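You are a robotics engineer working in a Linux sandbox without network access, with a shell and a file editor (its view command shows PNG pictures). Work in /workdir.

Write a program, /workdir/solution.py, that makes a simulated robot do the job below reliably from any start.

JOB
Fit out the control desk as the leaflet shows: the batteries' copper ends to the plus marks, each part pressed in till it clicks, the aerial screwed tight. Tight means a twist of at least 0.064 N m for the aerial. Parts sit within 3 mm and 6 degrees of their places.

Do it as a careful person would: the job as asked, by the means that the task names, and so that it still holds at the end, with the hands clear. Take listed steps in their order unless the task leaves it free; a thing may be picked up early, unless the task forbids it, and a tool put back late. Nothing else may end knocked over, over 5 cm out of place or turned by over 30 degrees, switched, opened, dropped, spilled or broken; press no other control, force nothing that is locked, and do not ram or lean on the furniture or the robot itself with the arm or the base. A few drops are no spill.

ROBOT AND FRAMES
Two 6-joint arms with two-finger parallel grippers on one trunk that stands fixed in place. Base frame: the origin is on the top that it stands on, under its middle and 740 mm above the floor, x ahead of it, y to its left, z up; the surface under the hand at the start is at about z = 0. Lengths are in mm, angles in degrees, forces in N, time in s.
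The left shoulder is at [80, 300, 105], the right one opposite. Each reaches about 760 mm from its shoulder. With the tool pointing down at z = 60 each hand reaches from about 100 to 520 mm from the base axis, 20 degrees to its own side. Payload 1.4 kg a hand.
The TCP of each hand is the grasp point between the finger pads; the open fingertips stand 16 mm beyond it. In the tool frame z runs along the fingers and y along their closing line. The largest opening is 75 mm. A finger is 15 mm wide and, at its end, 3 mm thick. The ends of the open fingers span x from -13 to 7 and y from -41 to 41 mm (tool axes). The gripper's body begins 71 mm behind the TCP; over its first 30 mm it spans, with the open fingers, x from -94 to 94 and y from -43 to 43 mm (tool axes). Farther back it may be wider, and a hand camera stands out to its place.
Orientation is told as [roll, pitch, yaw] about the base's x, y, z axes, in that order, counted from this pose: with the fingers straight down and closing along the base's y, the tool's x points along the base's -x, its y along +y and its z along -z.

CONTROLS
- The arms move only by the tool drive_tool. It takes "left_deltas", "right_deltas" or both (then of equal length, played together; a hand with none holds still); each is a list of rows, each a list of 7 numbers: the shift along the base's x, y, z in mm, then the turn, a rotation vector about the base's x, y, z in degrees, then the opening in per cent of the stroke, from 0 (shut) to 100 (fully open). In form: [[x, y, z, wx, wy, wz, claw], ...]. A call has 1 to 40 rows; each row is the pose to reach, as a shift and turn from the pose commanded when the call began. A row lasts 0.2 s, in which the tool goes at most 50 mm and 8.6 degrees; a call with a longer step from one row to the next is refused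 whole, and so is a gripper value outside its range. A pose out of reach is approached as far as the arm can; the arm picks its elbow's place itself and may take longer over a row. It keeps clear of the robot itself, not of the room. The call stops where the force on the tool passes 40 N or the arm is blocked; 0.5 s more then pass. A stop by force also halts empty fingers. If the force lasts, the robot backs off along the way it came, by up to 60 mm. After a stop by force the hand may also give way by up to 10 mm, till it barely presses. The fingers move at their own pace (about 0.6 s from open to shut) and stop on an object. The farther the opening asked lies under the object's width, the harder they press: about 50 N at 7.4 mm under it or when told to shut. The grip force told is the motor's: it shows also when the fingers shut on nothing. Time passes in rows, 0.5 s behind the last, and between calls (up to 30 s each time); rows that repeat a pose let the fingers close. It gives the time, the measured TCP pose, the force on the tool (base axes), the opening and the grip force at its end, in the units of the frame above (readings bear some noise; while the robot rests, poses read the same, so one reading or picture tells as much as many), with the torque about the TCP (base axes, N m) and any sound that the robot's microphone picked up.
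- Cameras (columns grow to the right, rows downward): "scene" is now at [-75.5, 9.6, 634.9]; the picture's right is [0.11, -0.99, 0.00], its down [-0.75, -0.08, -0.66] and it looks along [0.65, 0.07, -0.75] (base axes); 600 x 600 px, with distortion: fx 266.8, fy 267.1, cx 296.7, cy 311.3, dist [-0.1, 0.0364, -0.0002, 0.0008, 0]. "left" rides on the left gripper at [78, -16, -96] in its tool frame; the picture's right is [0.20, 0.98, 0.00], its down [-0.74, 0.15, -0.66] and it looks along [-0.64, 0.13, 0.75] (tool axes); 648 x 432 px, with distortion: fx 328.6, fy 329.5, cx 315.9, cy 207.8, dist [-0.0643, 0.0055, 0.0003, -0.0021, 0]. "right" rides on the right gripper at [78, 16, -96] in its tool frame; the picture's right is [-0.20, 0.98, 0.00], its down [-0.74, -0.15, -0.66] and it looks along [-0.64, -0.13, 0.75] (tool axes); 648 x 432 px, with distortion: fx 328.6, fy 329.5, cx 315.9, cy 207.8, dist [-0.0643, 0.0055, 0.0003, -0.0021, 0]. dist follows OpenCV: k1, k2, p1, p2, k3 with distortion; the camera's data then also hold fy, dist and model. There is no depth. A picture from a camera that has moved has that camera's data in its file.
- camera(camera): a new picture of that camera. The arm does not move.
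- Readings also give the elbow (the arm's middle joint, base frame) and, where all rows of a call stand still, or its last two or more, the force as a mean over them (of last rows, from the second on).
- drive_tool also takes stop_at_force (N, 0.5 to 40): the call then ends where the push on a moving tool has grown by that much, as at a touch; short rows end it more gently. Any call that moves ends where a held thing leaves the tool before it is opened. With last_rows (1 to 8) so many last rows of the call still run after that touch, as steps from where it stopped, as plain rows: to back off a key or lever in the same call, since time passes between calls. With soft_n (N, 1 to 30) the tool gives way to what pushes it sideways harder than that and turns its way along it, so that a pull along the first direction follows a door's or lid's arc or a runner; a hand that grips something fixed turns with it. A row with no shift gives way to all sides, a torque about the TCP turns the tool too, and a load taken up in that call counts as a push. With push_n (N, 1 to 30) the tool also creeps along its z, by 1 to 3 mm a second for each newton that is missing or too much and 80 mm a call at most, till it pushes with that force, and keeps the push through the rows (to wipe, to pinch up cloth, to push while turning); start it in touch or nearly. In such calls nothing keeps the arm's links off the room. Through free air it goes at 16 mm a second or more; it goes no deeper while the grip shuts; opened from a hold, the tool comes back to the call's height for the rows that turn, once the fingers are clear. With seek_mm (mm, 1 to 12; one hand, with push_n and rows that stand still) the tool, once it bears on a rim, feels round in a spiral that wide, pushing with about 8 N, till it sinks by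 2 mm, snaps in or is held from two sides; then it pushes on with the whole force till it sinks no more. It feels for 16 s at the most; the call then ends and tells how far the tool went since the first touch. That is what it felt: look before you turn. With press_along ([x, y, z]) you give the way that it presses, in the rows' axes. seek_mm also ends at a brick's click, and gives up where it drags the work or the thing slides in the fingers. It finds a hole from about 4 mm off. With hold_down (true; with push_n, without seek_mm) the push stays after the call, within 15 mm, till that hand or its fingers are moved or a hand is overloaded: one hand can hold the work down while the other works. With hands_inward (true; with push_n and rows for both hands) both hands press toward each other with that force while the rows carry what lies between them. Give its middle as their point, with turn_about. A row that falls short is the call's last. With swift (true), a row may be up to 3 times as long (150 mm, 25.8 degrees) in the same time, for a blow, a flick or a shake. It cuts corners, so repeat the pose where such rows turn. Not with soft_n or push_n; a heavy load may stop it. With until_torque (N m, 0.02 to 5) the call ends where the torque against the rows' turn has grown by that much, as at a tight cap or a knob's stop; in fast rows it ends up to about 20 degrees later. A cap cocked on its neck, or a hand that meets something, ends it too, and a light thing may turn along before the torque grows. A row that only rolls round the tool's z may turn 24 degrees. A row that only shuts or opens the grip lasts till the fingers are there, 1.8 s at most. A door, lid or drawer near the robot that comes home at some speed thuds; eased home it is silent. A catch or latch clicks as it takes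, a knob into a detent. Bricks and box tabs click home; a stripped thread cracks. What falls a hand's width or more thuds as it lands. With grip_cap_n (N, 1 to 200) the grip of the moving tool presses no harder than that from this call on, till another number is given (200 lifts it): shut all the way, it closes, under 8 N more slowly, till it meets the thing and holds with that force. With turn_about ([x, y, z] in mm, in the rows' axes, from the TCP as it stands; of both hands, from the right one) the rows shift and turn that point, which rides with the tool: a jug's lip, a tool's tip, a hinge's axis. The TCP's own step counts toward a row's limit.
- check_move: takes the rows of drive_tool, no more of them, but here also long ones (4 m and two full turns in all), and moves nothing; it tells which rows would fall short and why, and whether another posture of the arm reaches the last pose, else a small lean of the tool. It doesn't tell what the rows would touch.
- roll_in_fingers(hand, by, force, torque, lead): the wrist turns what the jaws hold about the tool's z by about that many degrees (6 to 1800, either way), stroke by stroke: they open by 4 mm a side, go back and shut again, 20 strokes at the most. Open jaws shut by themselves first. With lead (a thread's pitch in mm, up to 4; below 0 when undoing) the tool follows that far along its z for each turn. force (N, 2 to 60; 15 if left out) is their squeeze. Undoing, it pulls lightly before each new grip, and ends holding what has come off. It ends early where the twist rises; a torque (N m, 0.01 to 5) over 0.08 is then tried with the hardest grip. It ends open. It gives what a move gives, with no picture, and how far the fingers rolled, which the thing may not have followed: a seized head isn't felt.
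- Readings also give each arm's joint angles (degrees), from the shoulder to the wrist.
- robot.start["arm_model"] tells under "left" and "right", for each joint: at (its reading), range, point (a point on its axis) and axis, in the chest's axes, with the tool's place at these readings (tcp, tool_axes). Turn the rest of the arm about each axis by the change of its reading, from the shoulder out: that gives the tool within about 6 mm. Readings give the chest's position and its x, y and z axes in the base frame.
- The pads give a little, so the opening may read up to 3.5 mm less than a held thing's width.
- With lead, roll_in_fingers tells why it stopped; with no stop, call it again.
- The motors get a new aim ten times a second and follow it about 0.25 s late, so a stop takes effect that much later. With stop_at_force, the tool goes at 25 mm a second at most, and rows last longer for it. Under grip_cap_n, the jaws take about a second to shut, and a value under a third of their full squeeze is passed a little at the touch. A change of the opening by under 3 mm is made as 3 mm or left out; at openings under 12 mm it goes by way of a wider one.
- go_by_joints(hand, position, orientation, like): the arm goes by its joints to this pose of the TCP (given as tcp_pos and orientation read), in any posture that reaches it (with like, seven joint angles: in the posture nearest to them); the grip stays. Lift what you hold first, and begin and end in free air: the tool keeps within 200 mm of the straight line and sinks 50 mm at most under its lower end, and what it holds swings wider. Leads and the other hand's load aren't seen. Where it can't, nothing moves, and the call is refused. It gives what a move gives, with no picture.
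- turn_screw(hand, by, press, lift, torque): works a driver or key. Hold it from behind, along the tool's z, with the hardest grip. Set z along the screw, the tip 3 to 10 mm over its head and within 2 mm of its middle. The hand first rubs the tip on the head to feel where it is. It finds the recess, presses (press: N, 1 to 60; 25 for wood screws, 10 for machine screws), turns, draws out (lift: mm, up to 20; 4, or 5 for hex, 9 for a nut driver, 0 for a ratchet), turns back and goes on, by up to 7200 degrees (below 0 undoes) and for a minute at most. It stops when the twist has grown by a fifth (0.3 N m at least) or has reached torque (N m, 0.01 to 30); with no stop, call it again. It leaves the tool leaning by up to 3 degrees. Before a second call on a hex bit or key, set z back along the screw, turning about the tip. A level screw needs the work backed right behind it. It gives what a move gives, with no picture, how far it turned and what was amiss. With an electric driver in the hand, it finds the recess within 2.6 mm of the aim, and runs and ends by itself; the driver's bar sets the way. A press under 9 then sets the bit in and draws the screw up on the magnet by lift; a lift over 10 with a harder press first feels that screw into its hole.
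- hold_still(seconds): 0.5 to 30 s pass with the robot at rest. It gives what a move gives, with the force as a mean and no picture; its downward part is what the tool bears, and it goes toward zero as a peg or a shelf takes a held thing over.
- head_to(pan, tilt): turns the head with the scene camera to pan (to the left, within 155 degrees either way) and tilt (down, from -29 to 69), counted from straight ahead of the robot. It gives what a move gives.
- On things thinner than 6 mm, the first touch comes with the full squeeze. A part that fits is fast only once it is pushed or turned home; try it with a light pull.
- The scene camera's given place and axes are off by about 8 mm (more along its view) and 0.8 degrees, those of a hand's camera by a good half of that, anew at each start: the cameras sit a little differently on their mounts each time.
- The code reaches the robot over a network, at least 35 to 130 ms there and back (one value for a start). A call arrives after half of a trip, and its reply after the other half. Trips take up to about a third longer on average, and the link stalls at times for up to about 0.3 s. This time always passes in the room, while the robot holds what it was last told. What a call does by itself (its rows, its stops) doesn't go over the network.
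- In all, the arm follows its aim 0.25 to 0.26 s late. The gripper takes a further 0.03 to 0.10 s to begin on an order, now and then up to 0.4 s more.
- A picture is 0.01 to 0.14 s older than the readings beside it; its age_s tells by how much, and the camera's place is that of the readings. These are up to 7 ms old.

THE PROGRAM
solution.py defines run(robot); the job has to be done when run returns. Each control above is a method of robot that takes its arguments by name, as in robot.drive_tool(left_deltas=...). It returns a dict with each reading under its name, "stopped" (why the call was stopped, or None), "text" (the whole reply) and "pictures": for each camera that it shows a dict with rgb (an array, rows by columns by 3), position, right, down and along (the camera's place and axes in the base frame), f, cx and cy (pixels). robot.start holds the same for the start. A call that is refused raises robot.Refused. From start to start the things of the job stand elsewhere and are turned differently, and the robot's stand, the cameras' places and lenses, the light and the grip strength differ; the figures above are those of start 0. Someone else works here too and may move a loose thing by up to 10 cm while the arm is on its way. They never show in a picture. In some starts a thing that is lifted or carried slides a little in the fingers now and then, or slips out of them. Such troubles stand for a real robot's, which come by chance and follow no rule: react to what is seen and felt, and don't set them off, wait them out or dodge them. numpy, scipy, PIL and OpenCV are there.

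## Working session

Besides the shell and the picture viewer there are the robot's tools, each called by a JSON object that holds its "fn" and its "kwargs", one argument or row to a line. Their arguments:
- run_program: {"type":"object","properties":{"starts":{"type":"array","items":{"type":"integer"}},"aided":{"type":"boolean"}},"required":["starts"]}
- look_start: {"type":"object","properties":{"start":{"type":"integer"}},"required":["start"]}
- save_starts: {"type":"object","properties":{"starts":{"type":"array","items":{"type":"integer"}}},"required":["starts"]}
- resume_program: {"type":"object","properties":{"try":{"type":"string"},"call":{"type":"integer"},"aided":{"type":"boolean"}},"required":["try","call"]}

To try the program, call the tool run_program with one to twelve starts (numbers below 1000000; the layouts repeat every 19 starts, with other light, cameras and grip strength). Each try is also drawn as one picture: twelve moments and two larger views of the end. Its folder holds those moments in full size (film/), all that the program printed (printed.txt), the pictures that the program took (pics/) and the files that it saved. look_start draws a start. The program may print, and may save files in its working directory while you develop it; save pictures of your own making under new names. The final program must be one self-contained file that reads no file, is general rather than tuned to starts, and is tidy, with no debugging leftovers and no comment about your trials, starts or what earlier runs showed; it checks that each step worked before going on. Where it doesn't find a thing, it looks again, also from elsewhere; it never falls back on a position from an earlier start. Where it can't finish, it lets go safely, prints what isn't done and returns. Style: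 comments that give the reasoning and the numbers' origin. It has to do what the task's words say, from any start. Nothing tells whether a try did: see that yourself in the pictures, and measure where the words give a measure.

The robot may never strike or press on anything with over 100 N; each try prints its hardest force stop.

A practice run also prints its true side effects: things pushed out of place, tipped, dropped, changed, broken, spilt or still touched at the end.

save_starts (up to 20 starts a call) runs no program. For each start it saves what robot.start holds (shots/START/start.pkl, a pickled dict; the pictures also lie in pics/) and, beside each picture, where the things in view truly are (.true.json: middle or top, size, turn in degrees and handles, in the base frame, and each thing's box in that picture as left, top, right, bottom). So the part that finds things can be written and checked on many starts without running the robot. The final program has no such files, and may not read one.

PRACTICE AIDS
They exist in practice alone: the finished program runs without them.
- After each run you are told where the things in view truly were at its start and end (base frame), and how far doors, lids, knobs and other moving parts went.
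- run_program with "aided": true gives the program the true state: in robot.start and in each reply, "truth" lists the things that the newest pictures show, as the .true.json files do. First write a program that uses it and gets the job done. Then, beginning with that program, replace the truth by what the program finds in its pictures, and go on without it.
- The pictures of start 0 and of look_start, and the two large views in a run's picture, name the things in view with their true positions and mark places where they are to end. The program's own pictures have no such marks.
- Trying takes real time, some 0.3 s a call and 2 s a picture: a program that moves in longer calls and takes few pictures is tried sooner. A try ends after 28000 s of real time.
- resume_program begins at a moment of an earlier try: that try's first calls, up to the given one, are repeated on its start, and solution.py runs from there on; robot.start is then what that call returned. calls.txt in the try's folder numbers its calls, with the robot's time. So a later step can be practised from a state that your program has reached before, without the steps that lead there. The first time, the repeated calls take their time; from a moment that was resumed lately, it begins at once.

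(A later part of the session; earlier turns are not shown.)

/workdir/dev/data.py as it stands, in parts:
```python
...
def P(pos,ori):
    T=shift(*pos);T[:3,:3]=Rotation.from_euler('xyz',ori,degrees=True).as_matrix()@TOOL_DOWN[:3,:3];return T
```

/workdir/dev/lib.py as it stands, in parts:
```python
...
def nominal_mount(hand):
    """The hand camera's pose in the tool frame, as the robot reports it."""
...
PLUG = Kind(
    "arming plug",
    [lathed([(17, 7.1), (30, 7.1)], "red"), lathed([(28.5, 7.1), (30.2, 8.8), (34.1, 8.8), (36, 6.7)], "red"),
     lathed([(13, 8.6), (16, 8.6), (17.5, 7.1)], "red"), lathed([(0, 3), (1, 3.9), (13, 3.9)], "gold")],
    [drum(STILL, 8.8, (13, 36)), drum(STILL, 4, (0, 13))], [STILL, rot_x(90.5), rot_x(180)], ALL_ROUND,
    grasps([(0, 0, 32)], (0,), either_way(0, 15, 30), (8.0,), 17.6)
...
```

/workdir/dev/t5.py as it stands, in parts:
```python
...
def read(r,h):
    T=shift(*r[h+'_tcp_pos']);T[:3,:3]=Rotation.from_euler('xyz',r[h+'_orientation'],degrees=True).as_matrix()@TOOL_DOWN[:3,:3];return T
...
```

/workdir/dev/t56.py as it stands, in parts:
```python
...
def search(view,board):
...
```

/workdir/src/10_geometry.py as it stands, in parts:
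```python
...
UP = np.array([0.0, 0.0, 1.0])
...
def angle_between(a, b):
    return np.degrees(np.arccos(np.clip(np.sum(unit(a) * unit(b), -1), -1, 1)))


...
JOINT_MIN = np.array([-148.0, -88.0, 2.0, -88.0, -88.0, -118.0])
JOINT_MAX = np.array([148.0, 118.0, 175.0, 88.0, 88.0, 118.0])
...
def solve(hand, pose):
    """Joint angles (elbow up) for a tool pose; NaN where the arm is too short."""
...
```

```bash
cd /workdir/dev; cat ../src/55_arm.py
```

```text
# ---------------------------------------------------------------------------
# Moving one arm. Poses handed to an Arm are true ones; it turns them into readings.
# ---------------------------------------------------------------------------

ROW_MM, ROW_DEGREES = 42.0, 8.0  # a little under what one row may do
JOINT_STIFFNESS = np.array([80.0, 140.0, 70.0, 10.0, 10.0, 10.0])  # N m / rad, from pressing on a firm top


def poses_between(start, end, mm, degrees):
    """Evenly spaced poses on the straight way to end, the last being end."""
    step = gap(start, end)
    count = int(max(1, np.ceil(norm(step[:3]) / mm), np.ceil(norm(step[3:]) / degrees)))
    return [nudged(start, step * (k + 1) / count) for k in range(count)]


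def joints_between(hand, start, end):
    """Joint angles on the straight way through joint space, one row apart."""
    probe = forward(hand, np.linspace(start, end, 9))
    turns = np.degrees(Rotation.from_matrix(probe[1:, :3, :3] @ np.swapaxes(probe[:-1, :3, :3], 1, 2)).magnitude())
    rows = 8 * max(norm(np.diff(probe[:, :3, 3], axis=0)).max() / ROW_MM, turns.max() / ROW_DEGREES)
    return np.linspace(start, end, int(np.ceil(max(rows, abs(end - start).max() / 12, 1))) + 1)[1:]


class Setback(Exception):
    """A step didn't work out; the job goes on from whatever is seen next."""


class Stopped(Setback):
    """A call ended before its last row."""


class OutOfReach(Setback):
    pass


class Arm:
    def __init__(self, robot, hand, calibration):
        self.robot, self.hand, self.calibration = robot, hand, calibration
        self.mount, self.balance = nominal_mount(hand), np.ones(3)
        self.opening = OPEN  # as asked for
        self.load = None  # the Thing in the fingers
        self.in_hand = STILL  # its pose in the tool's frame
        self.earlier = []  # the views in which it lay so
        self.taken_at = STILL  # the tool's pose when it took hold
        self.sounds = []
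        self.note(robot.start)
        self.aim = self.read  # the commanded pose, which the rows count from

    def listen(self, reply):
        self.sounds += [line for line in reply.get("text", "").splitlines() if line.startswith("heard")]
        return reply

    @property
    def clicked(self):
        return any(word in sound for sound in self.sounds for word in ("snap", "click"))

    def note(self, reply):
        self.read = shift(*reply[self.hand + "_tcp_pos"])
        turn = Rotation.from_euler("xyz", reply[self.hand + "_orientation"], degrees=True)
        self.read[:3, :3] = turn.as_matrix() @ TOOL_DOWN[:3, :3]
        self.q = solve(self.hand, self.read)
        self.width = reply[self.hand + "_gripper_width"]
        self.force = np.array(reply[self.hand + "_wrist_force"])
        self.moment = np.array(reply[self.hand + "_moment"])  #DEV

    @property
    def tool(self):
        return self.calibration.tool(self.hand, self.q)

    def reading_for(self, tool):
        reading = forward(self.hand, self.calibration.joints(self.hand, tool))
        if not np.isfinite(reading).all():
            raise OutOfReach("a pose is out of reach")
        return reading

    def spheres(self, opening=0.0):
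        """The hand and what it holds, in the tool's frame."""
        own = hand_spheres(self.hand, max(self.width, opening))
        return own if self.load is None else np.r_[own, carried(self.in_hand, self.load.kind.spheres)]

    def rows(self, aims):
        return [[*map(float, gap(self.aim, aim)), 100 * self.opening / OPEN] for aim in aims]

    def play(self, aims, opening=None, **options):
        """Drives through the aims, one a row. The fingers go to a new opening half way."""
        aims = [pose for a, b in zip([self.aim, *aims], aims) for pose in poses_between(a, b, 48.0, 8.4)]
        kept = len(aims) // 2
        while len(aims):
            rows = self.rows(aims[:40])
            if opening is not None and kept < len(rows):
                self.opening = float(np.clip(opening, 0, OPEN))
                rows[max(kept, 0):] = self.rows(aims[max(kept, 0):40])
            # A rotation vector wraps round at half a turn, so a call ends before that.
            count = next((k for k, row in enumerate(rows) if norm(row[3:6]) > 170), len(rows))
            reply = self.listen(self.robot.drive_tool(**{self.hand + "_deltas": rows[:count]}, **options))
            self.note(reply)
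            self.aim, aims, kept = aims[count - 1], aims[count:], kept - count
            if reply["stopped"]:
                self.aim = self.read
                raise Stopped(reply["stopped"])
            if "out of reach" in reply["text"]:
                self.aim = self.read
                raise OutOfReach("the arm fell short of a pose")

    def along(self, route):
        """The aims along a route of read joint angles."""
        route = [solve(self.hand, self.aim), *route]
        return forward(self.hand, np.concatenate([joints_between(self.hand, a, b) for a, b in zip(route, route[1:])]))

    def follow(self, route, opening=None):
        """Drives through free air."""
        self.play(self.along(route), opening)
        mm, degrees = apart(self.aim, self.read)
        if mm > 6 or degrees > 2.5:  # more than friction explains: an earlier stop has moved the commanded pose
            self.aim = self.read

    def allows(self, aims):
        """Whether the robot itself would go through these aims. It only has to be asked near its own body."""
        if own_clearance(self.hand, solve(self.hand, np.array(aims)), self.spheres()).min() > 45:
            return True
        return "short" not in self.listen(self.robot.check_move(**{self.hand + "_deltas": self.rows(aims)}))["text"]

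    def can_pass(self, route, tools):
        """Whether it would follow the route and then go through these poses."""
        aims = self.along(route)
        return self.allows([*aims[::-1][::len(aims) // 30 + 1][::-1], *self.reading_for(tools)])

    def straight(self, tool, mm=12.0):
        self.play(poses_between(self.aim, self.reading_for(tool), mm, 5.0))

    def rise(self, height, mm=7.0):
        """Goes straight up, and tells whether the hand did rise. A part that holds it down would drag the desk along."""
        start = self.tool
        with suppress(Stopped):
            self.straight(shift(z=height) @ start, mm)
        return (self.tool - start)[2, 3] > 0.5 * height - 3

    def ease(self, tool, steps):
        """Goes to the pose in a few short calls. Friction leaves the hand a millimetre or two
        off its command, so each call also makes up for most of the last one's miss."""
        start, way = self.read, gap(self.read, self.reading_for(tool))
        for done in range(steps):
            miss = gap(self.read, nudged(start, way * done / steps))
            self.play(poses_between(self.aim, nudged(self.aim, way / steps + 0.7 * miss), 6.0, 3.0))
        log("    ease miss", gap(self.tool, tool))  #DEV

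    def lower(self, most):
        """Goes straight down in short steps until the hand no longer follows. Friction alone can hold back one step, but not two."""
        heights = [np.inf, self.read[2, 3]]
        for _ in np.arange(0, most, 2.5):
            self.play([shift(z=-2.5) @ self.aim])
            heights.append(self.read[2, 3])
            if heights[-3] - heights[-1] < 2.0:
                break

    def pushing(self, aim, force):
        """The command that makes the soft joints push the held part straight down while the hand stays at aim."""
        q = solve(self.hand, aim)
        tools = forward(self.hand, q + np.r_[np.zeros((1, 6)), 0.1 * np.eye(6)])
        heights = apply(tools @ self.in_hand, [self.load.kind.middle])[:, 0, 2]
        levers = np.degrees(heights[0] - heights[1:]) / 0.1 / 1000  # m
        return forward(self.hand, np.clip(q + np.degrees(force * levers / JOINT_STIFFNESS), JOINT_MIN + 1, JOINT_MAX - 1))

    def grip(self, opening, **options):
        self.play([self.aim], opening, **options)

    def view(self, picture, tool=None):
        tool = self.tool if tool is None else tool
        view = View(picture, tool @ self.mount, self.balance)
        cover_hand(view, tool, self.width)
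        return view

    def look(self):
        return self.view(self.listen(self.robot.camera(camera=self.hand))["pictures"][self.hand])


class Push:
    """A downward push, from where the arm has been lined up."""

    def __init__(self, arm):
        self.arm, self.rest, self.force = arm, arm.aim, 0.0

    def to(self, force):
        arm = self.arm
        self.rest = shift(z=arm.read[2, 3] - self.rest[2, 3]) @ self.rest  # it follows the part as that sinks
        aims = [arm.aim]
        for step in np.linspace(self.force, force, max(4, int(abs(force - self.force) / 5) + 2))[1:]:
            aims += poses_between(aims[-1], arm.pushing(self.rest, step), 25.0, ROW_DEGREES)
        if force > self.force and not arm.allows(aims):
            raise OutOfReach("the arm can't push there")
        self.force = force
        arm.play(aims[1:] + aims[-1:])

    def release(self):
        """The links bend under a hard push, so the height at rest is only read under a light one."""
        if self.force > 8:
            self.to(2.0)
        self.to(0.0)
```

```bash
cd /workdir/dev; cat > t75.py <<'E'
import glob,re
for d in sorted(glob.glob('/workdir/runs/019_*')+glob.glob('/workdir/runs/02[01]_*')):
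    L=open(d+'/dev.txt').read().split('\n');cur=None
    for i,l in enumerate(L):
        if l.startswith('PLAN'): cur=l[5:11]+re.sub(r'.*\] (\w)\w* (\d+).*',r' \1\2',l)
        if l.startswith('   touch'): t=' '.join(l.split('[')[1].split(']')[0].split()[:3]);ti=i
        if l.startswith('   chance'): c=l.split()[1]
        if l.startswith('   pressed'):
            F=[float(m[1]) for x in L[ti:i] if (m:=re.search(r'\] \[\s*[-\d.]+\s+[-\d.]+\s+([-\d.]+)\s*\] [\d.]+( !!|$)',x))]
            refused=any('fall short' in x for x in L[ti:i])
            nxt=[x.strip()[:48] for x in L[i+1:] if x.startswith(('   touch','   seated','SETBACK','PRESS','PLAN')) or 'heard' in x][:3]
            nxt=['SNAP' if x.startswith('#') else re.sub(r'\s+',' ',x)[:26] for x in nxt]
            print(d[-11:].replace('start',''),cur,'|',t,'c'+c,'F%.0f'%max(F),'REF'*refused,re.sub(r'\s+',' ',l[11:]),'=>',*nxt)
E
python3 t75.py | awk '!/c0.0[0-9]* /' | cut -c1-200
```

```text
Traceback (most recent call last):
  File "/workdir/dev/t75.py", line 13, in <module>
    print(d[-11:].replace('start',''),cur,'|',t,'c'+c,'F%.0f'%max(F),'REF'*refused,re.sub(r'\s+',' ',l[11:]),'=>',*nxt)
                                                              ~~~^^^
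ValueError: max() iterable argument is empty
```

```bash
cd /workdir/dev; sed -i "s/'F%.0f'%max(F)/'F%.0f'%max(F+[0])/" t75.py; python3 t75.py | grep -v "^019" | cut -c1-190;  python3 t75.py | grep "^019" | awk '!/c0.0[0-9]* /' | cut -c1-170 | head -50
```

```text
020_57 radio  l0 | 0.3 -0. 8.4 c0.96 F0  [ 0.3 -0. 8.4 -0.3 -0.1 0.4] => seated [-0.4 -0.1 10.1 -1. PRESS radio module left 0  seated [-0.3 -0.1 9.9 -1.5
020_58 radio  r0 | 0.1 0.2 8.3 c0.96 F0  [ 0.1 0.2 8.3 0.3 -0. 0.2] => seated [0.4 0. 9.5 0.7 0.8 PRESS radio module left 9  seated [-0.4 -0. 10.5 1.2 
020_61 radio  l1 | -0.7 -0.2 9.9 c0.86 F0  [-0.7 -0.2 9.9 0.2 0.7 0.2] => seated [-0.6 -0.1 11. -0.6 PRESS radio module right 1 seated [-0.2 0.1 10.7 -0.1
020_67 radio  l1 | -0.3 -0.1 10.5 c0.79 F0  [-0.3 -0.1 10.5 0.2 0.2 0.1] => seated [-0.5 -0.2 11. -0.3 PRESS radio module left 1  seated [-0.7 -0.2 11.1 -0.
020_68 radio  r1 | 0. -0.6 9.2 c0.93 F0  [ 0. -0.6 9.3 0.7 -0.4 0.1] => seated [-0. -0.5 10.5 2. - PRESS radio module left 9  seated [-0.4 0.8 11.2 5.6 
020_69 batter r7 | -0.8 -1.9 6.9 c0.95 F0  [-0.9 -1.8 6.8 -0.7 -0.1 0.2] => seated [-0.3 -0.2 5.5 -0.4 PRESS battery left 0 1.51 seated [-0.5 -0.6 3.4 -0.3
020_69 batter r5 | 0.3 -0.9 4.6 c0.95 F0  [ 0.3 -0.9 4.6 0.5 -0. -0. ] => seated [ 0.2 -0.4 4.1 0. - PRESS battery left 0 4.41 seated [ 0.4 -0.7 1.8 0.1 
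020_69 batter l0 | 0.4 -1.2 1.2 c0.97 F0  [ 0.5 -2.3 -1. -5.1 -0.2 -0.3] => seated [ 0.3 -1.4 -1.6 -2. PRESS battery left 0 1.47 seated [ 0.2 -0.8 1.4 -1.2
020_69 batter l0 | 0.1 -1.1 1.4 c0.97 F0  [ 0.1 -1. 1.4 -5.3 -0.4 -0.3] => seated [ 0.1 -0.3 1.8 -1.9 PRESS battery left 0 1.42 seated [ 0. -0.9 2.6 -0.5 
020_69 batter r2 | -0.1 0.7 1.2 c0.99 F0  [-0.1 0.7 1.2 0.2 -0.4 0.2] => seated [-0. -0.3 1.2 0.1 0 PRESS battery cover left 2 seated [-0.1 -0.7 1.1 0.2 
020_69 trim k r2 | 0.2 0.2 0.9 c0.97 F0  [ 0.2 0.2 0.9 0.7 -0.1 0.3] => seated [ 0.2 -0.1 0.7 -0.4 PRESS trim knob left 2 5.1 seated [ 0.2 0.1 0.6 -0.5 
020_69 arming r2 | -1.8 -0.8 8.5 c0.97 F0  [-1.1 -0.4 8.1 0.3 -1.2 0.3] => seated [-0.2 0.2 6.8 -0. 0 PRESS arming plug right 2  seated [-0.1 -0. 6.8 0.2 0
020_69 joysti l0 | -0. -0.2 8.6 c0.95 F0  [-0.1 -0.2 8.5 -0.4 -0.2 0.1] => seated [-0.1 0.3 9.2 0.4 0 PRESS joystick module left seated [-0. 0.1 9.5 0.1 0.
020_69 joysti r1 | 0.3 -0.4 8.7 c0.94 F0  [ 0.3 -0.4 8.7 0.4 -0.1 0.1] => seated [ 0.5 -0.4 10.5 1.4 PRESS joystick module righ seated [ 0.2 -0.5 10.6 1.7
021_76 arming r7 | 2. 0.2 8. c0.89 F7  [ 2.2 1.1 6.5 3.5 -3.5 -0.3] => seated [ 0.2 -0.3 6. 1.1 0 PRESS arming plug right 2  seated [-0.1 -0.2 5.7 1.1 
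021_81 arming l8 | -0.3 -0.9 11.1 c0.02 F16  [ 0.4 -1. 9.8 0. -0.7 -0. ] => seated [ 0.4 0.1 -3.7 -0.3 PRESS arming plug right 2  seated [-0.4 0.4 -0.4 -0.6
021_81 arming r8 | -1.3 0.3 11. c0.89 F26  [-7.2 4.6 -9.3 9.7 6.4 0.6] => SETBACK the arming plug st PLAN arming plug [ 308.3 - SETBACK the arm can't get 
021_83 arming r7 | 0.7 0.7 8.9 c0.92 F4  [-0.2 0. 3.6 0.5 0.1 -0.3] => seated [-0.2 0. 4. 0.8 -1. PRESS arming plug left 2 2 seated [-0.1 0.3 3.8 0.8 -
021_85 arming r7 | 3.3 2.7 5.8 c0.65 F10 REF [ 2.1 1.6 3.7 2. -2.6 -0.2] => SETBACK the arming plug st PLAN arming plug [ 392.6 - touch [ 1.8 1.6 6. 1.1 -1.
021_85 arming r7 | 1.8 1.6 6. c0.91 F8 REF [ 1.6 2.1 4.2 3.1 -2.4 0.1] => touch [ 1.4 1.4 5.3 0.2 -0 seated [-0. -0.1 4.2 -0. - PRESS arming plug right 2 
021_85 arming r7 | 1.4 1.4 5.3 c0.93 F6 REF [ 0.7 0.8 4.2 0.9 -0.9 -0.5] => seated [-0. -0.1 4.2 -0. - PRESS arming plug right 2  seated [ 0. -0.2 4.7 -0.2 
019_57 batter l0 | -0.9 -1. 6.5 c0.73 F0  [-0.9 -1. 6.5 -0.5 -0. -0.1] => seated [-0.4 0.1 4.3 -1.8  PRESS battery left 60 0 0. seated [ 1. -0.5 2.3 -2.1 
019_57 batter l0 | -0.2 -0.7 6. c0.9 F0  [-0.2 -0.7 6. -1. 0.4 -0.1] => seated [ 0.2 -0.6 4.2 -1.5 PRESS battery left 0 0 0.5 seated [-0. -1.2 2.9 1.1 0
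019_57 batter l0 | 0.4 0.2 2.8 c0.98 F0  [ 0.4 0.1 2.7 -0.4 -0.1 -0.2] => seated [ 0.3 -0.2 2.2 -0.1 PRESS battery left 60 0 0. seated [ 1.4 -0.7 0.6 -0.6
019_57 batter l2 | -0.1 -1.2 6.4 c0.83 F0  [-0.1 -1.2 6.4 0.3 -0.3 -0.1] => seated [ 0.4 0.3 4.9 -2.5  PRESS battery left 60 0 0. seated [ 0.8 0.1 4.1 -1.8 
019_57 batter r7 | -0.2 -0.8 0.8 c0.97 F0  [-0.1 -0.8 0.9 0.6 -0.4 -0.2] => seated [ 0.2 0.4 1.1 -0.3  PRESS battery cover left 3 seated [ 0. -1. 0.6 0.6 0.
019_57 trim k r2 | 0. -0.2 0.7 c0.97 F0  [ 0. -0.2 0.7 0.1 -0.3 0.2] => seated [-0. -0.1 1. -0.7 - PRESS trim knob left 60 -1 seated [ 0.3 -0.1 0.3 0.1 
019_57 arming r7 | 2.4 0.3 8.6 c0.82 F0  [ 2.1 -0. 8.3 1.6 -1.9 -0.2] => seated [ 0.4 0.1 5.7 -0.4  PRESS arming plug right 15 seated [-0. -0.4 7.4 0.8 1
019_57 joysti l2 | 0.3 -0.1 10.4 c0.83 F0  [ 0.3 -0.1 10.4 -0.1 0. 0.2] => seated [ 0.3 -0.2 10.3 -1. PRESS joystick module left seated [-0.1 0.3 9.5 1.2 0
019_60 radio  r0 | 0.1 0.1 8.6 c0.95 F0  [ 0.1 0.1 8.6 0.3 -0.1 0.2] => seated [-0.1 -0.6 10.5 1.6 PRESS radio module right 1 seated [ 0.2 0.2 10.1 2.8 
019_63 batter l0 | 0. 0. 3. c0.98 F0  [ 0. 0. 2.9 -0.2 -0.3 -0. ] => seated [ 0. -0.7 1.7 -0.6  PRESS battery left 30 -15  seated [ 0.3 -0.1 2.7 -0.2
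019_63 batter l0 | 0.3 -0.3 6.7 c0.81 F0  [ 0.3 -0.2 6.7 0.3 0.1 0.2] => seated [ 0.1 0.3 5. -2.7 0 PRESS battery right 240 0  seated [-0.1 0.6 3.6 -3.1 
019_63 batter l0 | 0.1 -1.9 5.7 c0.84 F0  [ 0.1 -2.1 5.5 -1.6 -0.3 -0.2] => seated [ 0.1 -0. 4.3 -2.4  PRESS battery left 300 0 2 seated [-0.4 -0.2 3.7 -1.8
019_63 batter l0 | 0.1 -1. 5.5 c0.92 F0  [ 0.2 -1.3 5.2 -1.1 -0.5 -0.5] => seated [-0.1 0.3 5. -2.4 0 PRESS battery right 90 0 0 seated [ 0.6 0.2 3.9 -0.9 
019_63 batter r2 | 0.5 0.7 0.4 c0.98 F0  [ 0.4 0.3 0.9 0.1 -0.2 0. ] => seated [ 0.4 0.7 0.9 -0.4  PRESS battery cover right  seated [ 0.6 0.8 0.5 -0.3 
019_63 trim k r2 | 0.3 -0.2 4. c0.97 F0  [ 0.3 -0.2 4. -0.6 0.3 0.1] => seated [ 0.1 0. 0.7 -0.2 - PRESS trim knob right 120  seated [-0.1 0.1 0.9 -0.3 
019_63 arming r8 | 0.4 0.5 12.8 c0.2 F0  [ 0.3 0.4 12.7 0.1 -0.1 0.2] => SETBACK the arming plug do PLAN arming plug [199.3 24 touch [-0.1 0.7 12.4 -0.2 
019_63 arming r8 | -0.1 0.7 12.4 c0.22 F0  [-0.1 0.7 12.3 -0.2 -0.4 -0.1] => touch [-0.1 0.7 12.3 -0.1  touch [ 0.1 -0. 15.2 -0.1  touch [ 0. 0.5 9.2 0.3 -0.
019_63 arming r8 | 0. 0.5 9.2 c0.88 F0  [-0. 0.2 9.5 -0.1 -0.1 0.3] => seated [ 0. 0.1 7.4 -0.7 - PRESS arming plug right 12 seated [-0.2 0.1 5.5 -2.3 
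019_63 joysti r1 | 0.3 0.3 10. c0.86 F0  [ 0.3 0.3 10. 0.4 -0.5 -0.1] => seated [ 0.1 -0.2 10.5 1.5 PRESS joystick module left seated [0. 0. 9.8 3.7 0.8 
019_63 joysti l0 | 0. -0.6 8.5 c0.95 F0  [ 0. -0.6 8.5 -0.5 -0.3 0. ] => seated [-0.2 0.5 10.8 -1.9 PRESS joystick module left seated [ 0. 0.1 9.8 -2.8 1
019_65 batter l0 | 0.4 0.3 6.1 c0.89 F0  [ 0.5 0.2 5.8 0.5 -2. 0.2] => seated [-0.9 -0.2 6. 0.3 - PRESS battery left 300 0 0 seated [ 1. -0.2 2.6 0.5 -
019_65 batter l0 | 0.9 -0.4 5.5 c0.91 F0  [ 1.1 -0.3 5.4 0.1 -1.2 -0. ] => seated [ 0.5 -0.1 4. 0.2 - PRESS battery left 30 0 1. seated [-0. -0.4 4.7 0.4 -
019_65 batter l0 | 0.1 -0.2 3.2 c0.98 F0  [ 0. -0.2 3.1 -0.4 0.1 0.2] => seated [-0. 0.1 2.9 0. -0. PRESS battery right 300 0  seated [-0.6 0.3 5.5 -0.1 
019_65 batter l6 | -1.6 -0. 5.2 c0.89 F0  [-1.6 -0. 5.2 -0.2 0.1 0. ] => seated [ 0.5 0.3 6.1 -0.2  PRESS battery right 30 -15 seated [-0.3 -0.1 3.1 0. -
019_65 batter r2 | 0.9 -0.1 1.2 c0.97 F0  [ 1. -0. 1.2 -0.1 -0.7 -0.1] => seated [ 0.6 -0. 0.7 -1.5  PRESS battery cover right  seated [-0.2 -0.4 1.4 -0.4
019_65 trim k l0 | -0.4 -0.5 0.3 c0.98 F0  [-0.4 -0.5 0.3 -0.1 0.1 -0.2] => seated [-0.1 0. 1.3 -0.4 0 PRESS trim knob left 210 0 seated [-0.1 -0.1 1.2 -0.6
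019_65 arming r4 | 0.2 0.7 9.9 c0.76 F0  [ 0.2 0.7 9.9 0.4 -0.1 -0.1] => seated [ 0.6 -0.4 9.7 0.1  PRESS arming plug left 300 seated [ 0.1 0.1 5.5 0.9 -
019_65 joysti r0 | -0.4 0.4 11.1 c0.67 F0  [-0.5 0.4 11.2 0.5 -0.5 -1. ] => touch [ 1.1 -1.9 15.9 0.1  touch [-0.4 0.3 11.4 0.1 - touch [-0.4 0.2 10.4 0.1 0
019_65 joysti r0 | -0.4 0.3 11.4 c0.52 F0  [-0.4 0.3 11.4 0. -0.6 -0.2] => touch [-0.4 0.2 10.4 0.1 0 seated [ 0.2 -0.1 10.3 0.4 PRESS joystick module righ
019_65 joysti l0 | -0.4 -0.3 10.3 c0.81 F0  [-0.5 -0.3 10.4 -0.2 0.4 0.5] => seated [ 0.1 0.4 9.4 -0.8  PRESS joystick module left seated [ 0.5 -0.2 9.6 0.3 
019_67 batter l0 | 0.4 -0.1 3.3 c0.98 F0  [ 0.4 -0.3 3.1 -1.1 -0.3 -0.1] => seated [ 0.4 -0.4 2.3 -0.4 PRESS battery left 300 0 2 seated [-0.3 -0.2 2.3 0.1 
019_67 batter l0 | 0.2 -1.4 5.4 c0.91 F0  [-0. -1.2 5.5 -2. 0.1 0. ] => seated [ 0.2 -0.6 4. -2.4  PRESS battery left 30 -15  seated [ 0.3 0.3 5. -2.8 -
019_67 batter l0 | 0.5 -1.5 5.9 c0.84 F0  [ 0.5 -1.5 5.9 -0.7 -0.3 -0.3] => seated [-0. 0.9 6.1 -2. 0. PRESS battery left 150 0 0 seated [-0.1 -0.1 6. -2.2 
019_67 batter l2 | 0. -0.7 6.2 c0.9 F0  [ 0. -0.8 6.2 -0.4 0. 0.4] => seated [-0.4 -0. 5. -1.2 0 PRESS battery left 30 -15  seated [ 0.5 -0.4 3.9 -2.1
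019_67 batter r2 | -0.2 -0.1 1.3 c0.97 F0  [-0.2 -0.1 1.3 0.5 -0. -0.1] => seated [-0. 0.7 1.2 -0.6 0 PRESS battery cover left 6 seated [ 0.3 -0. 0.9 -0.1 
019_67 trim k r2 | 0.3 0. 8.1 c0.81 F0  [ 0.4 -0. 8. 0.3 0.1 0.1] => seated [-0. 0.3 1.1 -0.7 - PRESS trim knob left 60 -1 seated [ 0.2 0.4 0.8 -0.6 
019_67 arming r8 | 0.7 0.4 11.2 c0.43 F0  [ 0.7 0.4 11. -0.5 -0.7 0.2] => touch [ 0.7 0.4 12.2 -0.3  touch [ 0.6 0.4 12.5 -0.6  touch [ 0.7 0.2 13. 0.2 -0
019_67 arming r8 | -0.1 0.4 12.1 c0.36 F0  [-0.1 0.4 12.5 -0.1 -0.3 0.2] => touch [ 0.1 -0.1 13.9 0. - touch [ 0.2 -0.1 15.1 0.7  touch [ 0.4 -0.4 13.3 -0.5
019_67 arming r7 | 0.2 -0.3 5.3 c0.96 F0  [ 1.1 0.7 5.1 0.2 -0.3 0.1] => seated [ 0. 0.2 5.1 -0. 0. PRESS arming plug right 12 seated [-0.1 -0.3 5.4 0.1 
019_68 batter l0 | 0.7 0.9 6.6 c0.74 F0  [ 0.8 0.8 6.2 0.3 -1.1 0.4] => seated [-0.6 -0.1 5.9 0. - PRESS battery left 240 0 0 seated [-0.4 -0.2 3. -0.1 
019_68 batter l0 | 0.2 0.3 3.1 c0.98 F0  [ 0.2 0.3 3.1 0.3 -1.1 0.1] => seated [ 0.3 0.3 2.9 -0.1  PRESS battery left 210 0 1 seated [-0. 0.4 3.6 -0. -0
019_68 batter l5 | 0.9 0.4 5. c0.94 F0  [ 2. 0.4 4.9 -0.1 -6.2 0. ] => touch [-1.9 1. 10.4 -0.4 2 touch [-0. -0.6 12.1 -0.7  touch [ 1.3 0.1 5.3 -0.2 -
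019_68 batter l5 | 1.3 0.1 5.3 c0.97 F0  [ 1.3 0.1 5.2 -0.2 -1.9 0.1] => seated [ 0.6 -0.1 5. 0.2 - PRESS battery left 210 0 1 seated [-0.5 1.1 2. 0.1 -1
019_68 batter l9 | -0.1 0.5 4.4 c0.97 F0  [-0.7 0.4 4.2 -0.1 1.2 -0.1] => seated [-0.5 0.7 1.4 0. 0. PRESS battery left 300 -15 seated [-0.2 -0.1 4.2 0.1 
019_68 batter r7 | 0.8 0.2 0.5 c0.98 F0  [ 0.8 0.2 0.5 -0.2 -0.4 -0.1] => seated [ 1. 0.1 -0.2 0.6 - PRESS battery cover left 3 seated [ 0.3 -0.7 0. 0.8 -
019_68 trim k l2 | -0.6 0.5 6.7 c0.94 F0  [-0.6 0.5 6.6 -0.6 0.4 -0. ] => seated [-0.2 0.2 1. -0.7 - PRESS trim knob left 330 - seated [-0.3 0.3 1.2 -0.2 
019_68 arming l8 | 0.6 0.1 12.1 c0.37 F0  [ 0.6 0.1 12. 0.2 -0.7 0. ] => SETBACK the arming plug st PLAN arming plug [244.2 21 PLAN arming plug [429.1 29
019_68 arming l8 | 0.1 -0.5 10.3 c0.87 F0  [ 0.1 -0.5 10.3 -0.1 0.3 -0. ] => SETBACK the arming plug st PLAN arming plug [246.5 21 PLAN arming plug [384.7 21
019_68 arming l7 | 1.3 -1. 5.3 c0.94 F0  [ 1.6 -1.7 5.3 -0.2 -0.6 -0.2] => seated [ 0.2 -0.1 5.1 1.2  PRESS arming plug left 330 seated [-0.2 0. 6.3 -0.1 -
019_68 joysti l0 | 0.2 0.6 6.9 c0.97 F0  [ 1.1 0.9 6.1 0.1 -1.6 0.4] => seated [ 0.6 0.6 5.6 0.5 - PRESS joystick module righ seated [-0.2 -0.1 4.5 -0.9
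```

```bash
cd /workdir/dev; cat > t76.py <<'E'
import glob,re,numpy as np
from collections import defaultdict
S=defaultdict(list)
for d in sorted(glob.glob('/workdir/runs/019_*')+glob.glob('/workdir/runs/02[01]_*')):
    L=open(d+'/dev.txt').read().split('\n');cur=None
    for i,l in enumerate(L):
        if l.startswith('PLAN'): cur=l[5:l.index('[')].strip()
        if l.startswith('PRESS'): cur=re.sub(r' (left|right).*','',l[6:])
        if l.startswith('   seated'):
            v=[float(x) for x in re.findall(r'-?\d+\.?\d*',l)]
            S[cur].append((round(v[6]+v[7],2),v[6],v[7],v[2],d[-11:].replace('start','')))
for k,v in S.items(): print(k,len(v),sorted(v)[:6],'zmin',sorted(x[3] for x in v)[:4])
E
python3 t76.py; awk '/PLAN arming/{f=1} /PLAN joy/{f=0} f' ../runs/021_start83/dev.txt | grep -A22 "  chance" | cut -c1-260
```

```text
battery 190 [(1.02, 0.57, 0.45, 5.0, '019_67'), (1.16, 0.43, 0.73, -1.6, '021_83'), (1.16, 0.5, 0.66, -1.0, '021_87'), (1.17, 0.59, 0.58, -1.4, '019_68'), (1.17, 0.7, 0.47, -1.8, '020_57'), (1.2, 0.74, 0.46, -2.1, '021_86')] zmin [-5.5, -3.5, -3.5, -3.4]
battery cover 43 [(1.2, 0.83, 0.37, 0.1, '020_61'), (1.25, 0.77, 0.48, 0.1, '019_74'), (1.25, 0.79, 0.46, -0.7, '021_83'), (1.31, 0.83, 0.48, 1.2, '020_69'), (1.32, 0.79, 0.53, 0.2, '021_86'), (1.35, 0.79, 0.56, -0.1, '019_67')] zmin [-1.9, -1.1, -0.9, -0.8]
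radio module 77 [(1.12, 0.52, 0.6, 5.2, '019_69'), (1.16, 0.41, 0.75, 1.1, '019_69'), (1.22, 0.23, 0.99, 1.6, '019_74'), (1.28, 0.31, 0.97, 5.7, '019_74'), (1.29, 0.55, 0.74, 7.2, '019_69'), (1.31, 0.47, 0.84, 6.0, '019_69')] zmin [-5.6, -2.1, -0.6, -0.5]
trim knob 46 [(1.82, 0.84, 0.98, 0.6, '020_69'), (1.84, 0.86, 0.98, -0.8, '021_87'), (1.85, 0.87, 0.98, 0.6, '019_57'), (1.86, 0.88, 0.98, 0.8, '019_67'), (1.87, 0.89, 0.98, -0.3, '019_67'), (1.87, 0.89, 0.98, -0.3, '021_83')] zmin [-0.8, -0.6, -0.6, -0.6]
arming plug 80 [(0.48, 0.21, 0.27, 6.5, '021_81'), (0.56, 0.22, 0.34, -0.4, '021_81'), (0.65, 0.35, 0.3, 5.5, '021_81'), (0.96, 0.43, 0.53, -3.7, '021_81'), (1.08, 0.55, 0.53, 4.8, '019_75'), (1.09, 0.56, 0.53, 3.3, '019_68')] zmin [-3.7, -0.8, -0.7, -0.4]
joystick module 133 [(0.5, 0.0, 0.5, 0.0, '019_57'), (0.57, 0.2, 0.37, 4.6, '019_71'), (0.59, 0.25, 0.34, 2.0, '019_71'), (0.67, 0.24, 0.43, 6.0, '019_71'), (0.78, 0.27, 0.51, -0.2, '019_65'), (0.79, 0.28, 0.51, -0.5, '019_65')] zmin [-1.1, -0.9, -0.8, -0.8]
aerial 57 [(1.21, 0.63, 0.58, -2.0, '021_87'), (1.23, 0.7, 0.53, 1.6, '021_87'), (1.24, 0.67, 0.57, 0.5, '019_74'), (1.25, 0.74, 0.51, 2.3, '021_83'), (1.3, 0.71, 0.59, 0.2, '021_84'), (1.3, 0.72, 0.58, 2.7, '021_83')] zmin [-2.0, -1.4, -1.3, -1.2]
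   chance 0.92
  #384 drive r 4r [-20.1 -25.  -37.8  -7.4   6.    1.6   0. ] t 544.7 [353.7 103.8  87.5] [  9.2 -55.3   5.4] [ 1.5 -1.3  4.5] 16.5
  #385 drive r 4r [-25.8 -33.8 -41.8  -8.4   7.1   1.4   0. ] t 546.6 [357.9 103.5  91.4] [ 11.4 -56.8   2.9] [-1.2 -0.7  0.7] 16.5 !! stops so far: 1 stopped in row 4 (right hand): the arm was blocked; the commanded pose is now the measured one
  #386 drive r 4r [ 1.2  0.2  0.  -1.5 -0.2 -0.4  0. ] t 548.0 [357.7 104.1  91.1] [ 10.1 -56.4   4.1] [ 0.4 -2.4  0.4] 16.5 !! stops so far: 1
  #387 pic 77 right
   desk [-1.7 -0.1  2.2 -0.3  0.  -0.5] 0.9 43.16
   load [ 0.  -0.   0.   0.1  0.1 -0.1] support 0.82 w 16.5 
   pressed [-0.2  0.   3.6  0.5  0.1 -0.3]
  #388 drive r 1r [-1.4  0.4 -0.3  0.7  0.6  0.5  0. ] t 550.8 [357.9 104.3  91. ] [ 10.3 -56.3   3.9] [-0.4 -3.   0.2] 16.5 !! stops so far: 1
  #389 drive r 1r [ 0.   0.   0.   0.   0.   0.  34.7] t 551.8 [356.1 103.9  89.2] [  9.9 -55.8   4.7] [-0.8 -0.5  0.4] 26.5 !! stops so far: 1
  #390 drive r 6r [-36.2  -8.7  25.7   0.1   0.3   0.   34.7] t 553.6 [316.3  95.6 105.7] [  8.8 -54.2   6.4] [ 0.1  1.6 -0.4] 26.5 !! stops so far: 1
  #391 pic 78 right
   desk [-0.2  0.1  2.6 -0.4 -0.1 -0.5] 0.9 69.64
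   seated [-0.2  0.   4.   0.8 -1.7  0.1] 0.81 0.53
PRESS arming plug left 2 2.31
  #392 drive r 19r [ -38.  -499.7  293.7   -6.2   -2.8  -37.7   34.7] t 558.6 [ 279.6 -405.8  399. ] [ -1.4 -57.9 -22.8] [1.7 1.9 4.8] 26.5 !! stops so far: 1
  #393 drive l 12r [  80.  -302.1 -293.3   -0.8   47.   -50.3   34.1] t 561.9 [365.3 101.9 122.4] [ -1.7 -14.8 -27.3] [1.3 0.3 1.2] 25.1 !! stops so far: 1
  #394 pic 79 left
   desk [-0.8 -0.7 -1.5  0.1  0.2 -0.1] 0.97 92.59
   seated [-0.1  0.3  3.8  0.8 -1.6  0. ] 0.65 0.53
  #395 drive l 1r [-0.3 -0.9  2.3  0.1  0.2 -0.1 34.1] t 562.9 [365.  102.8 122.6] [ -1.9 -14.5 -27.1] [-4.7  3.  -2.3] 25.1 !! stops so far: 1
  #396 drive l 2r [  4.4  -2.7 -19.6  -0.   -0.    0.   34.1] t 563.9 [368.8  98.3 105.3] [ -1.9 -14.6 -27.2] [0.7 0.5 1.4] 25.1 !! stops so far: 1
  #397 drive l 2r [ 1.4 -1.  -9.8  0.   0.1  0.  34.1] t 564.9 [370.8  97.6  95.6] [ -1.9 -14.6 -27.2] [-0.1 -0.1  0.9] 25.1 !! stops so far: 1
```

```bash
cd /workdir/dev; for s in 76 83; do awk '/PLAN arming/{f=1} /PLAN joy/{f=0} f' ../runs/021_start$s/dev.txt | grep -B7 -A8 "  chance" | cut -c1-250; done; cat > t77.py <<'E'
from data import *
print(JOINT_MIN,JOINT_MAX)
for p,o in (((353.7,103.8,87.5),(9.2,-55.3,5.4)),((357.9,103.5,91.4),(11.4,-56.8,2.9)),((268.8,-70.3,73.2),(-1.2,-53.1,42))):
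    print(solve('right',P(p,o)))
print(angle_between((PLUG.holds @ nominal_mount("left"))[:, :3, 3] -13 * UP, UP))
print(angle_between((PLUG.holds @ nominal_mount("left"))[:, :3, 3] -25 * UP, UP))
E
python3 t77.py; sed -n 95,176p ../src/10_geometry.py
```

```text
  #374 drive r 1r [ 0.   0.  -2.5  0.   0.   0.   0. ] t 505.0 [337.6 -20.1  92.2] [ -1.4 -58.   47.3] [-1.4 -1.7  1.8] 16.5
  #375 drive r 1r [ 0.   0.  -2.5  0.   0.   0.   0. ] t 505.8 [339.5 -20.8  91.2] [ -1.3 -58.2  47.2] [-2.2 -1.2  5.3] 16.5
  #376 drive r 4r [-18.1 -18.4 -22.2  -5.6   5.5  -0.    0. ] t 507.2 [337.8 -21.7  90.8] [ -0.8 -57.5  46.9] [1.  2.9 2.1] 16.5
  #377 pic 73 right
   desk [-0.9 -0.4 -1.9 -0.3  0.3 -0.6] 0.78 94.69
   load [0. 0. 0. 0. 0. 0.] support 0.69 w 16.5 
   touch [ 2.   0.2  8.   0.4 -0.5 -0.2] of 13 z 79.48
   chance 0.89
  #378 drive r 4r [-29.2 -29.6 -39.   -7.8   7.7  -0.    0. ] t 511.2 [332.3 -23.9  86. ] [ -0.3 -56.1  46.7] [4.8 5.6 6.6] 16.5
  #379 drive r 4r [-38.  -38.5 -38.1  -8.9   8.8  -0.    0. ] t 513.2 [335.2 -20.1  89.7] [ -1.4 -58.2  48. ] [-2.6 -2.7  3.5] 16.6 !! stops so far: 1 stopped in row 4 (right hand): the arm was blocked; the commanded pose is now the measured one
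  #380 drive r 4r [ 0.8 -0.4 -0.  -0.6  0.7 -0.8  0. ] t 514.6 [335.6 -20.4  89.9] [ -1.1 -57.5  47.1] [ 1.3  0.2 -1.6] 16.6 !! stops so far: 1
  #381 pic 74 right
   desk [-2.1  0.9 -0.8 -0.3  0.1 -0.4] 0.8 83.57
   load [-1.4 -0.2  1.1 -0.1 -4.4  0.1] support 0.78 w 16.6 moved
   pressed [ 2.2  1.1  6.5  3.5 -3.5 -0.3]
  #382 drive r 1r [-0.4  0.1  0.2  0.2 -0.2  0.2  0. ] t 516.9 [335.5 -20.3  90. ] [ -1.1 -57.5  47.1] [ 2.8  1.  -0.4] 16.6 !! stops so far: 1
  #380 drive r 1r [ 0.   0.  -2.5  0.   0.   0.   0. ] t 539.5 [359.4 104.5  98.3] [  9.3 -56.9   4.7] [-0.5  0.   0.6] 16.5
  #381 drive r 1r [ 0.   0.  -2.5  0.   0.   0.   0. ] t 540.3 [359.8 104.2  97.3] [  9.4 -56.9   4.6] [0.2 1.2 2.5] 16.5
  #382 drive r 4r [-12.8 -15.1 -22.9  -5.4   4.2   1.3   0. ] t 541.6 [358.4 104.5  95.5] [  9.7 -56.5   4.6] [2.9 4.5 3.8] 16.5
  #383 pic 76 right
   desk [-1.9 -0.3  1.5 -0.3  0.2 -0.6] 0.89 43.57
   load [-0.1 -0.   0.1  0.  -0.3 -0. ] support 0.81 w 16.5 moved
   touch [ 0.7  0.7  8.9  0.4 -0.2 -0.1] of 13 z 83.3
   chance 0.92
  #384 drive r 4r [-20.1 -25.  -37.8  -7.4   6.    1.6   0. ] t 544.7 [353.7 103.8  87.5] [  9.2 -55.3   5.4] [ 1.5 -1.3  4.5] 16.5
  #385 drive r 4r [-25.8 -33.8 -41.8  -8.4   7.1   1.4   0. ] t 546.6 [357.9 103.5  91.4] [ 11.4 -56.8   2.9] [-1.2 -0.7  0.7] 16.5 !! stops so far: 1 stopped in row 4 (right hand): the arm was blocked; the commanded pose is now the measured one
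  #386 drive r 4r [ 1.2  0.2  0.  -1.5 -0.2 -0.4  0. ] t 548.0 [357.7 104.1  91.1] [ 10.1 -56.4   4.1] [ 0.4 -2.4  0.4] 16.5 !! stops so far: 1
  #387 pic 77 right
   desk [-1.7 -0.1  2.2 -0.3  0.  -0.5] 0.9 43.16
   load [ 0.  -0.   0.   0.1  0.1 -0.1] support 0.82 w 16.5 
   pressed [-0.2  0.   3.6  0.5  0.1 -0.3]
  #388 drive r 1r [-1.4  0.4 -0.3  0.7  0.6  0.5  0. ] t 550.8 [357.9 104.3  91. ] [ 10.3 -56.3   3.9] [-0.4 -3.   0.2] 16.5 !! stops so far: 1
[-148.  -88.    2.  -88.  -88. -118.] [148. 118. 175.  88.  88. 118.]
[ 63.   22.3 100.1  12.3 -36.9  36.9]
[ 62.8  21.7 101.2   9.8 -37.6  36.8]
[ 51.7 -24.2 149.5   2.1  -8.9   5.9]
[ 33.2  20.3  46.5  60.2   8.8   9.8  73.6  83.2  17.5  30.3  98.1  48.  118.9  66.5 140.5  95.2  24.4 125.1  53.5 154.8  83.1  94.8  81. ]
[ 35.9  22.1  50.2  64.6   9.6  10.6  78.4  88.3  19.   32.8 103.2  51.7 123.5  71.1 143.9 100.3  26.7 129.1  57.8 156.9  88.2  99.8  86. ]

def unit(vectors):
    return vectors / (norm(vectors)[..., None] + 1e-12)


def middle_of(points):
    return (points.min(0) + points.max(0)) / 2


def heading(vector):
    return np.degrees(np.arctan2(vector[1], vector[0]))


def level(pose, z):
    """The pose set level at this height."""
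    return shift(*pose[:2, 3], z) @ rot_z(heading(pose[:2, 0]))


def angle_between(a, b):
    return np.degrees(np.arccos(np.clip(np.sum(unit(a) * unit(b), -1), -1, 1)))


def grid(*axes):
    """All combinations of the given values, one array an axis."""
    return [a.ravel() for a in np.meshgrid(*axes, indexing="ij")]


# ---------------------------------------------------------------------------
# Arm kinematics. The lengths are those of robot.start["arm_model"]. The joints
# are counted alike for both arms: base yaw, shoulder, elbow, wrist pitch, wrist
# yaw, roll, with all but the elbow at zero when the tool points straight ahead.
# ---------------------------------------------------------------------------

SIDE = {"left": 1, "right": -1}
BASE = {hand: np.array([60.0, 300.0 * side, 0.0]) for hand, side in SIDE.items()}
SHOULDER = (20.0, 105.0)
UPPER_ARM = 264.0
FOREARM = (245.0, 60.0)
WRIST = 74.0
TOOL_OFFSET = (44.0, 0.0, 166.3)  # the TCP lies 44 mm beside the roll axis
JOINT_MIN = np.array([-148.0, -88.0, 2.0, -88.0, -88.0, -118.0])
JOINT_MAX = np.array([148.0, 118.0, 175.0, 88.0, 88.0, 118.0])
TOOL_DOWN = rot_y(180)  # the tool's axes at orientation [0, 0, 0]


def link_frames(hand, q):
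    """Frames at the shoulder, the elbow, the two wrist joints and the TCP."""
    q = np.moveaxis(np.asarray(q, float), -1, 0)
    shoulder = shift(*BASE[hand]) @ rot_z(q[0]) @ shift(SHOULDER[0], 0, SHOULDER[1]) @ rot_y(q[1])
    elbow = shoulder @ shift(z=UPPER_ARM) @ rot_y(q[2] - 90)
    pitch = elbow @ shift(FOREARM[0], 0, FOREARM[1]) @ rot_y(q[3])
    yaw = pitch @ shift(WRIST) @ rot_z(q[4])
    return shoulder, elbow, pitch, yaw, yaw @ rot_x(q[5]) @ rot_y(90) @ shift(*TOOL_OFFSET)


def forward(hand, q):
    return link_frames(hand, q)[-1]


def solve(hand, pose):
    """Joint angles (elbow up) for a tool pose; NaN where the arm is too short."""
    wrist = pose[..., :3, 3] - pose[..., :3, :3] @ TOOL_OFFSET - BASE[hand]
    swing = np.degrees(np.arctan2(wrist[..., 1], wrist[..., 0]))
    local = rot_z(-swing) @ pose @ rot_y(-90)
    yaw = np.degrees(np.arcsin(np.clip(local[..., 1, 0], -1, 1)))
    pitch = np.degrees(np.arctan2(-local[..., 2, 0], local[..., 0, 0]))
    rest = rot_z(-yaw) @ rot_y(-pitch) @ local
    roll = np.degrees(np.arctan2(rest[..., 2, 1], rest[..., 1, 1]))
    out = norm(wrist[..., :2]) - WRIST * np.cos(np.radians(pitch)) - SHOULDER[0]
    high = wrist[..., 2] + WRIST * np.sin(np.radians(pitch)) - SHOULDER[1]
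    span = np.hypot(out, high)
    cosine = (UPPER_ARM**2 + span**2 - np.hypot(*FOREARM) ** 2) / (2 * UPPER_ARM * span)
    lean = np.pi / 2 - np.arctan2(high, out) - np.arccos(np.where(abs(cosine) <= 1, cosine, np.nan))
    slope = np.degrees(np.arctan2(FOREARM[1], FOREARM[0])
                       - np.arctan2(high - UPPER_ARM * np.cos(lean), out - UPPER_ARM * np.sin(lean)))
    lean = np.degrees(lean)
    return np.stack([swing, lean, slope - lean + 90, pitch - slope, yaw, roll], -1)


def joint_room(q):
    """Degrees left to the nearest joint stop; negative where the pose can't be reached."""
    return np.nan_to_num(np.minimum(q - JOINT_MIN, JOINT_MAX - q).min(-1), nan=-99.0)
```

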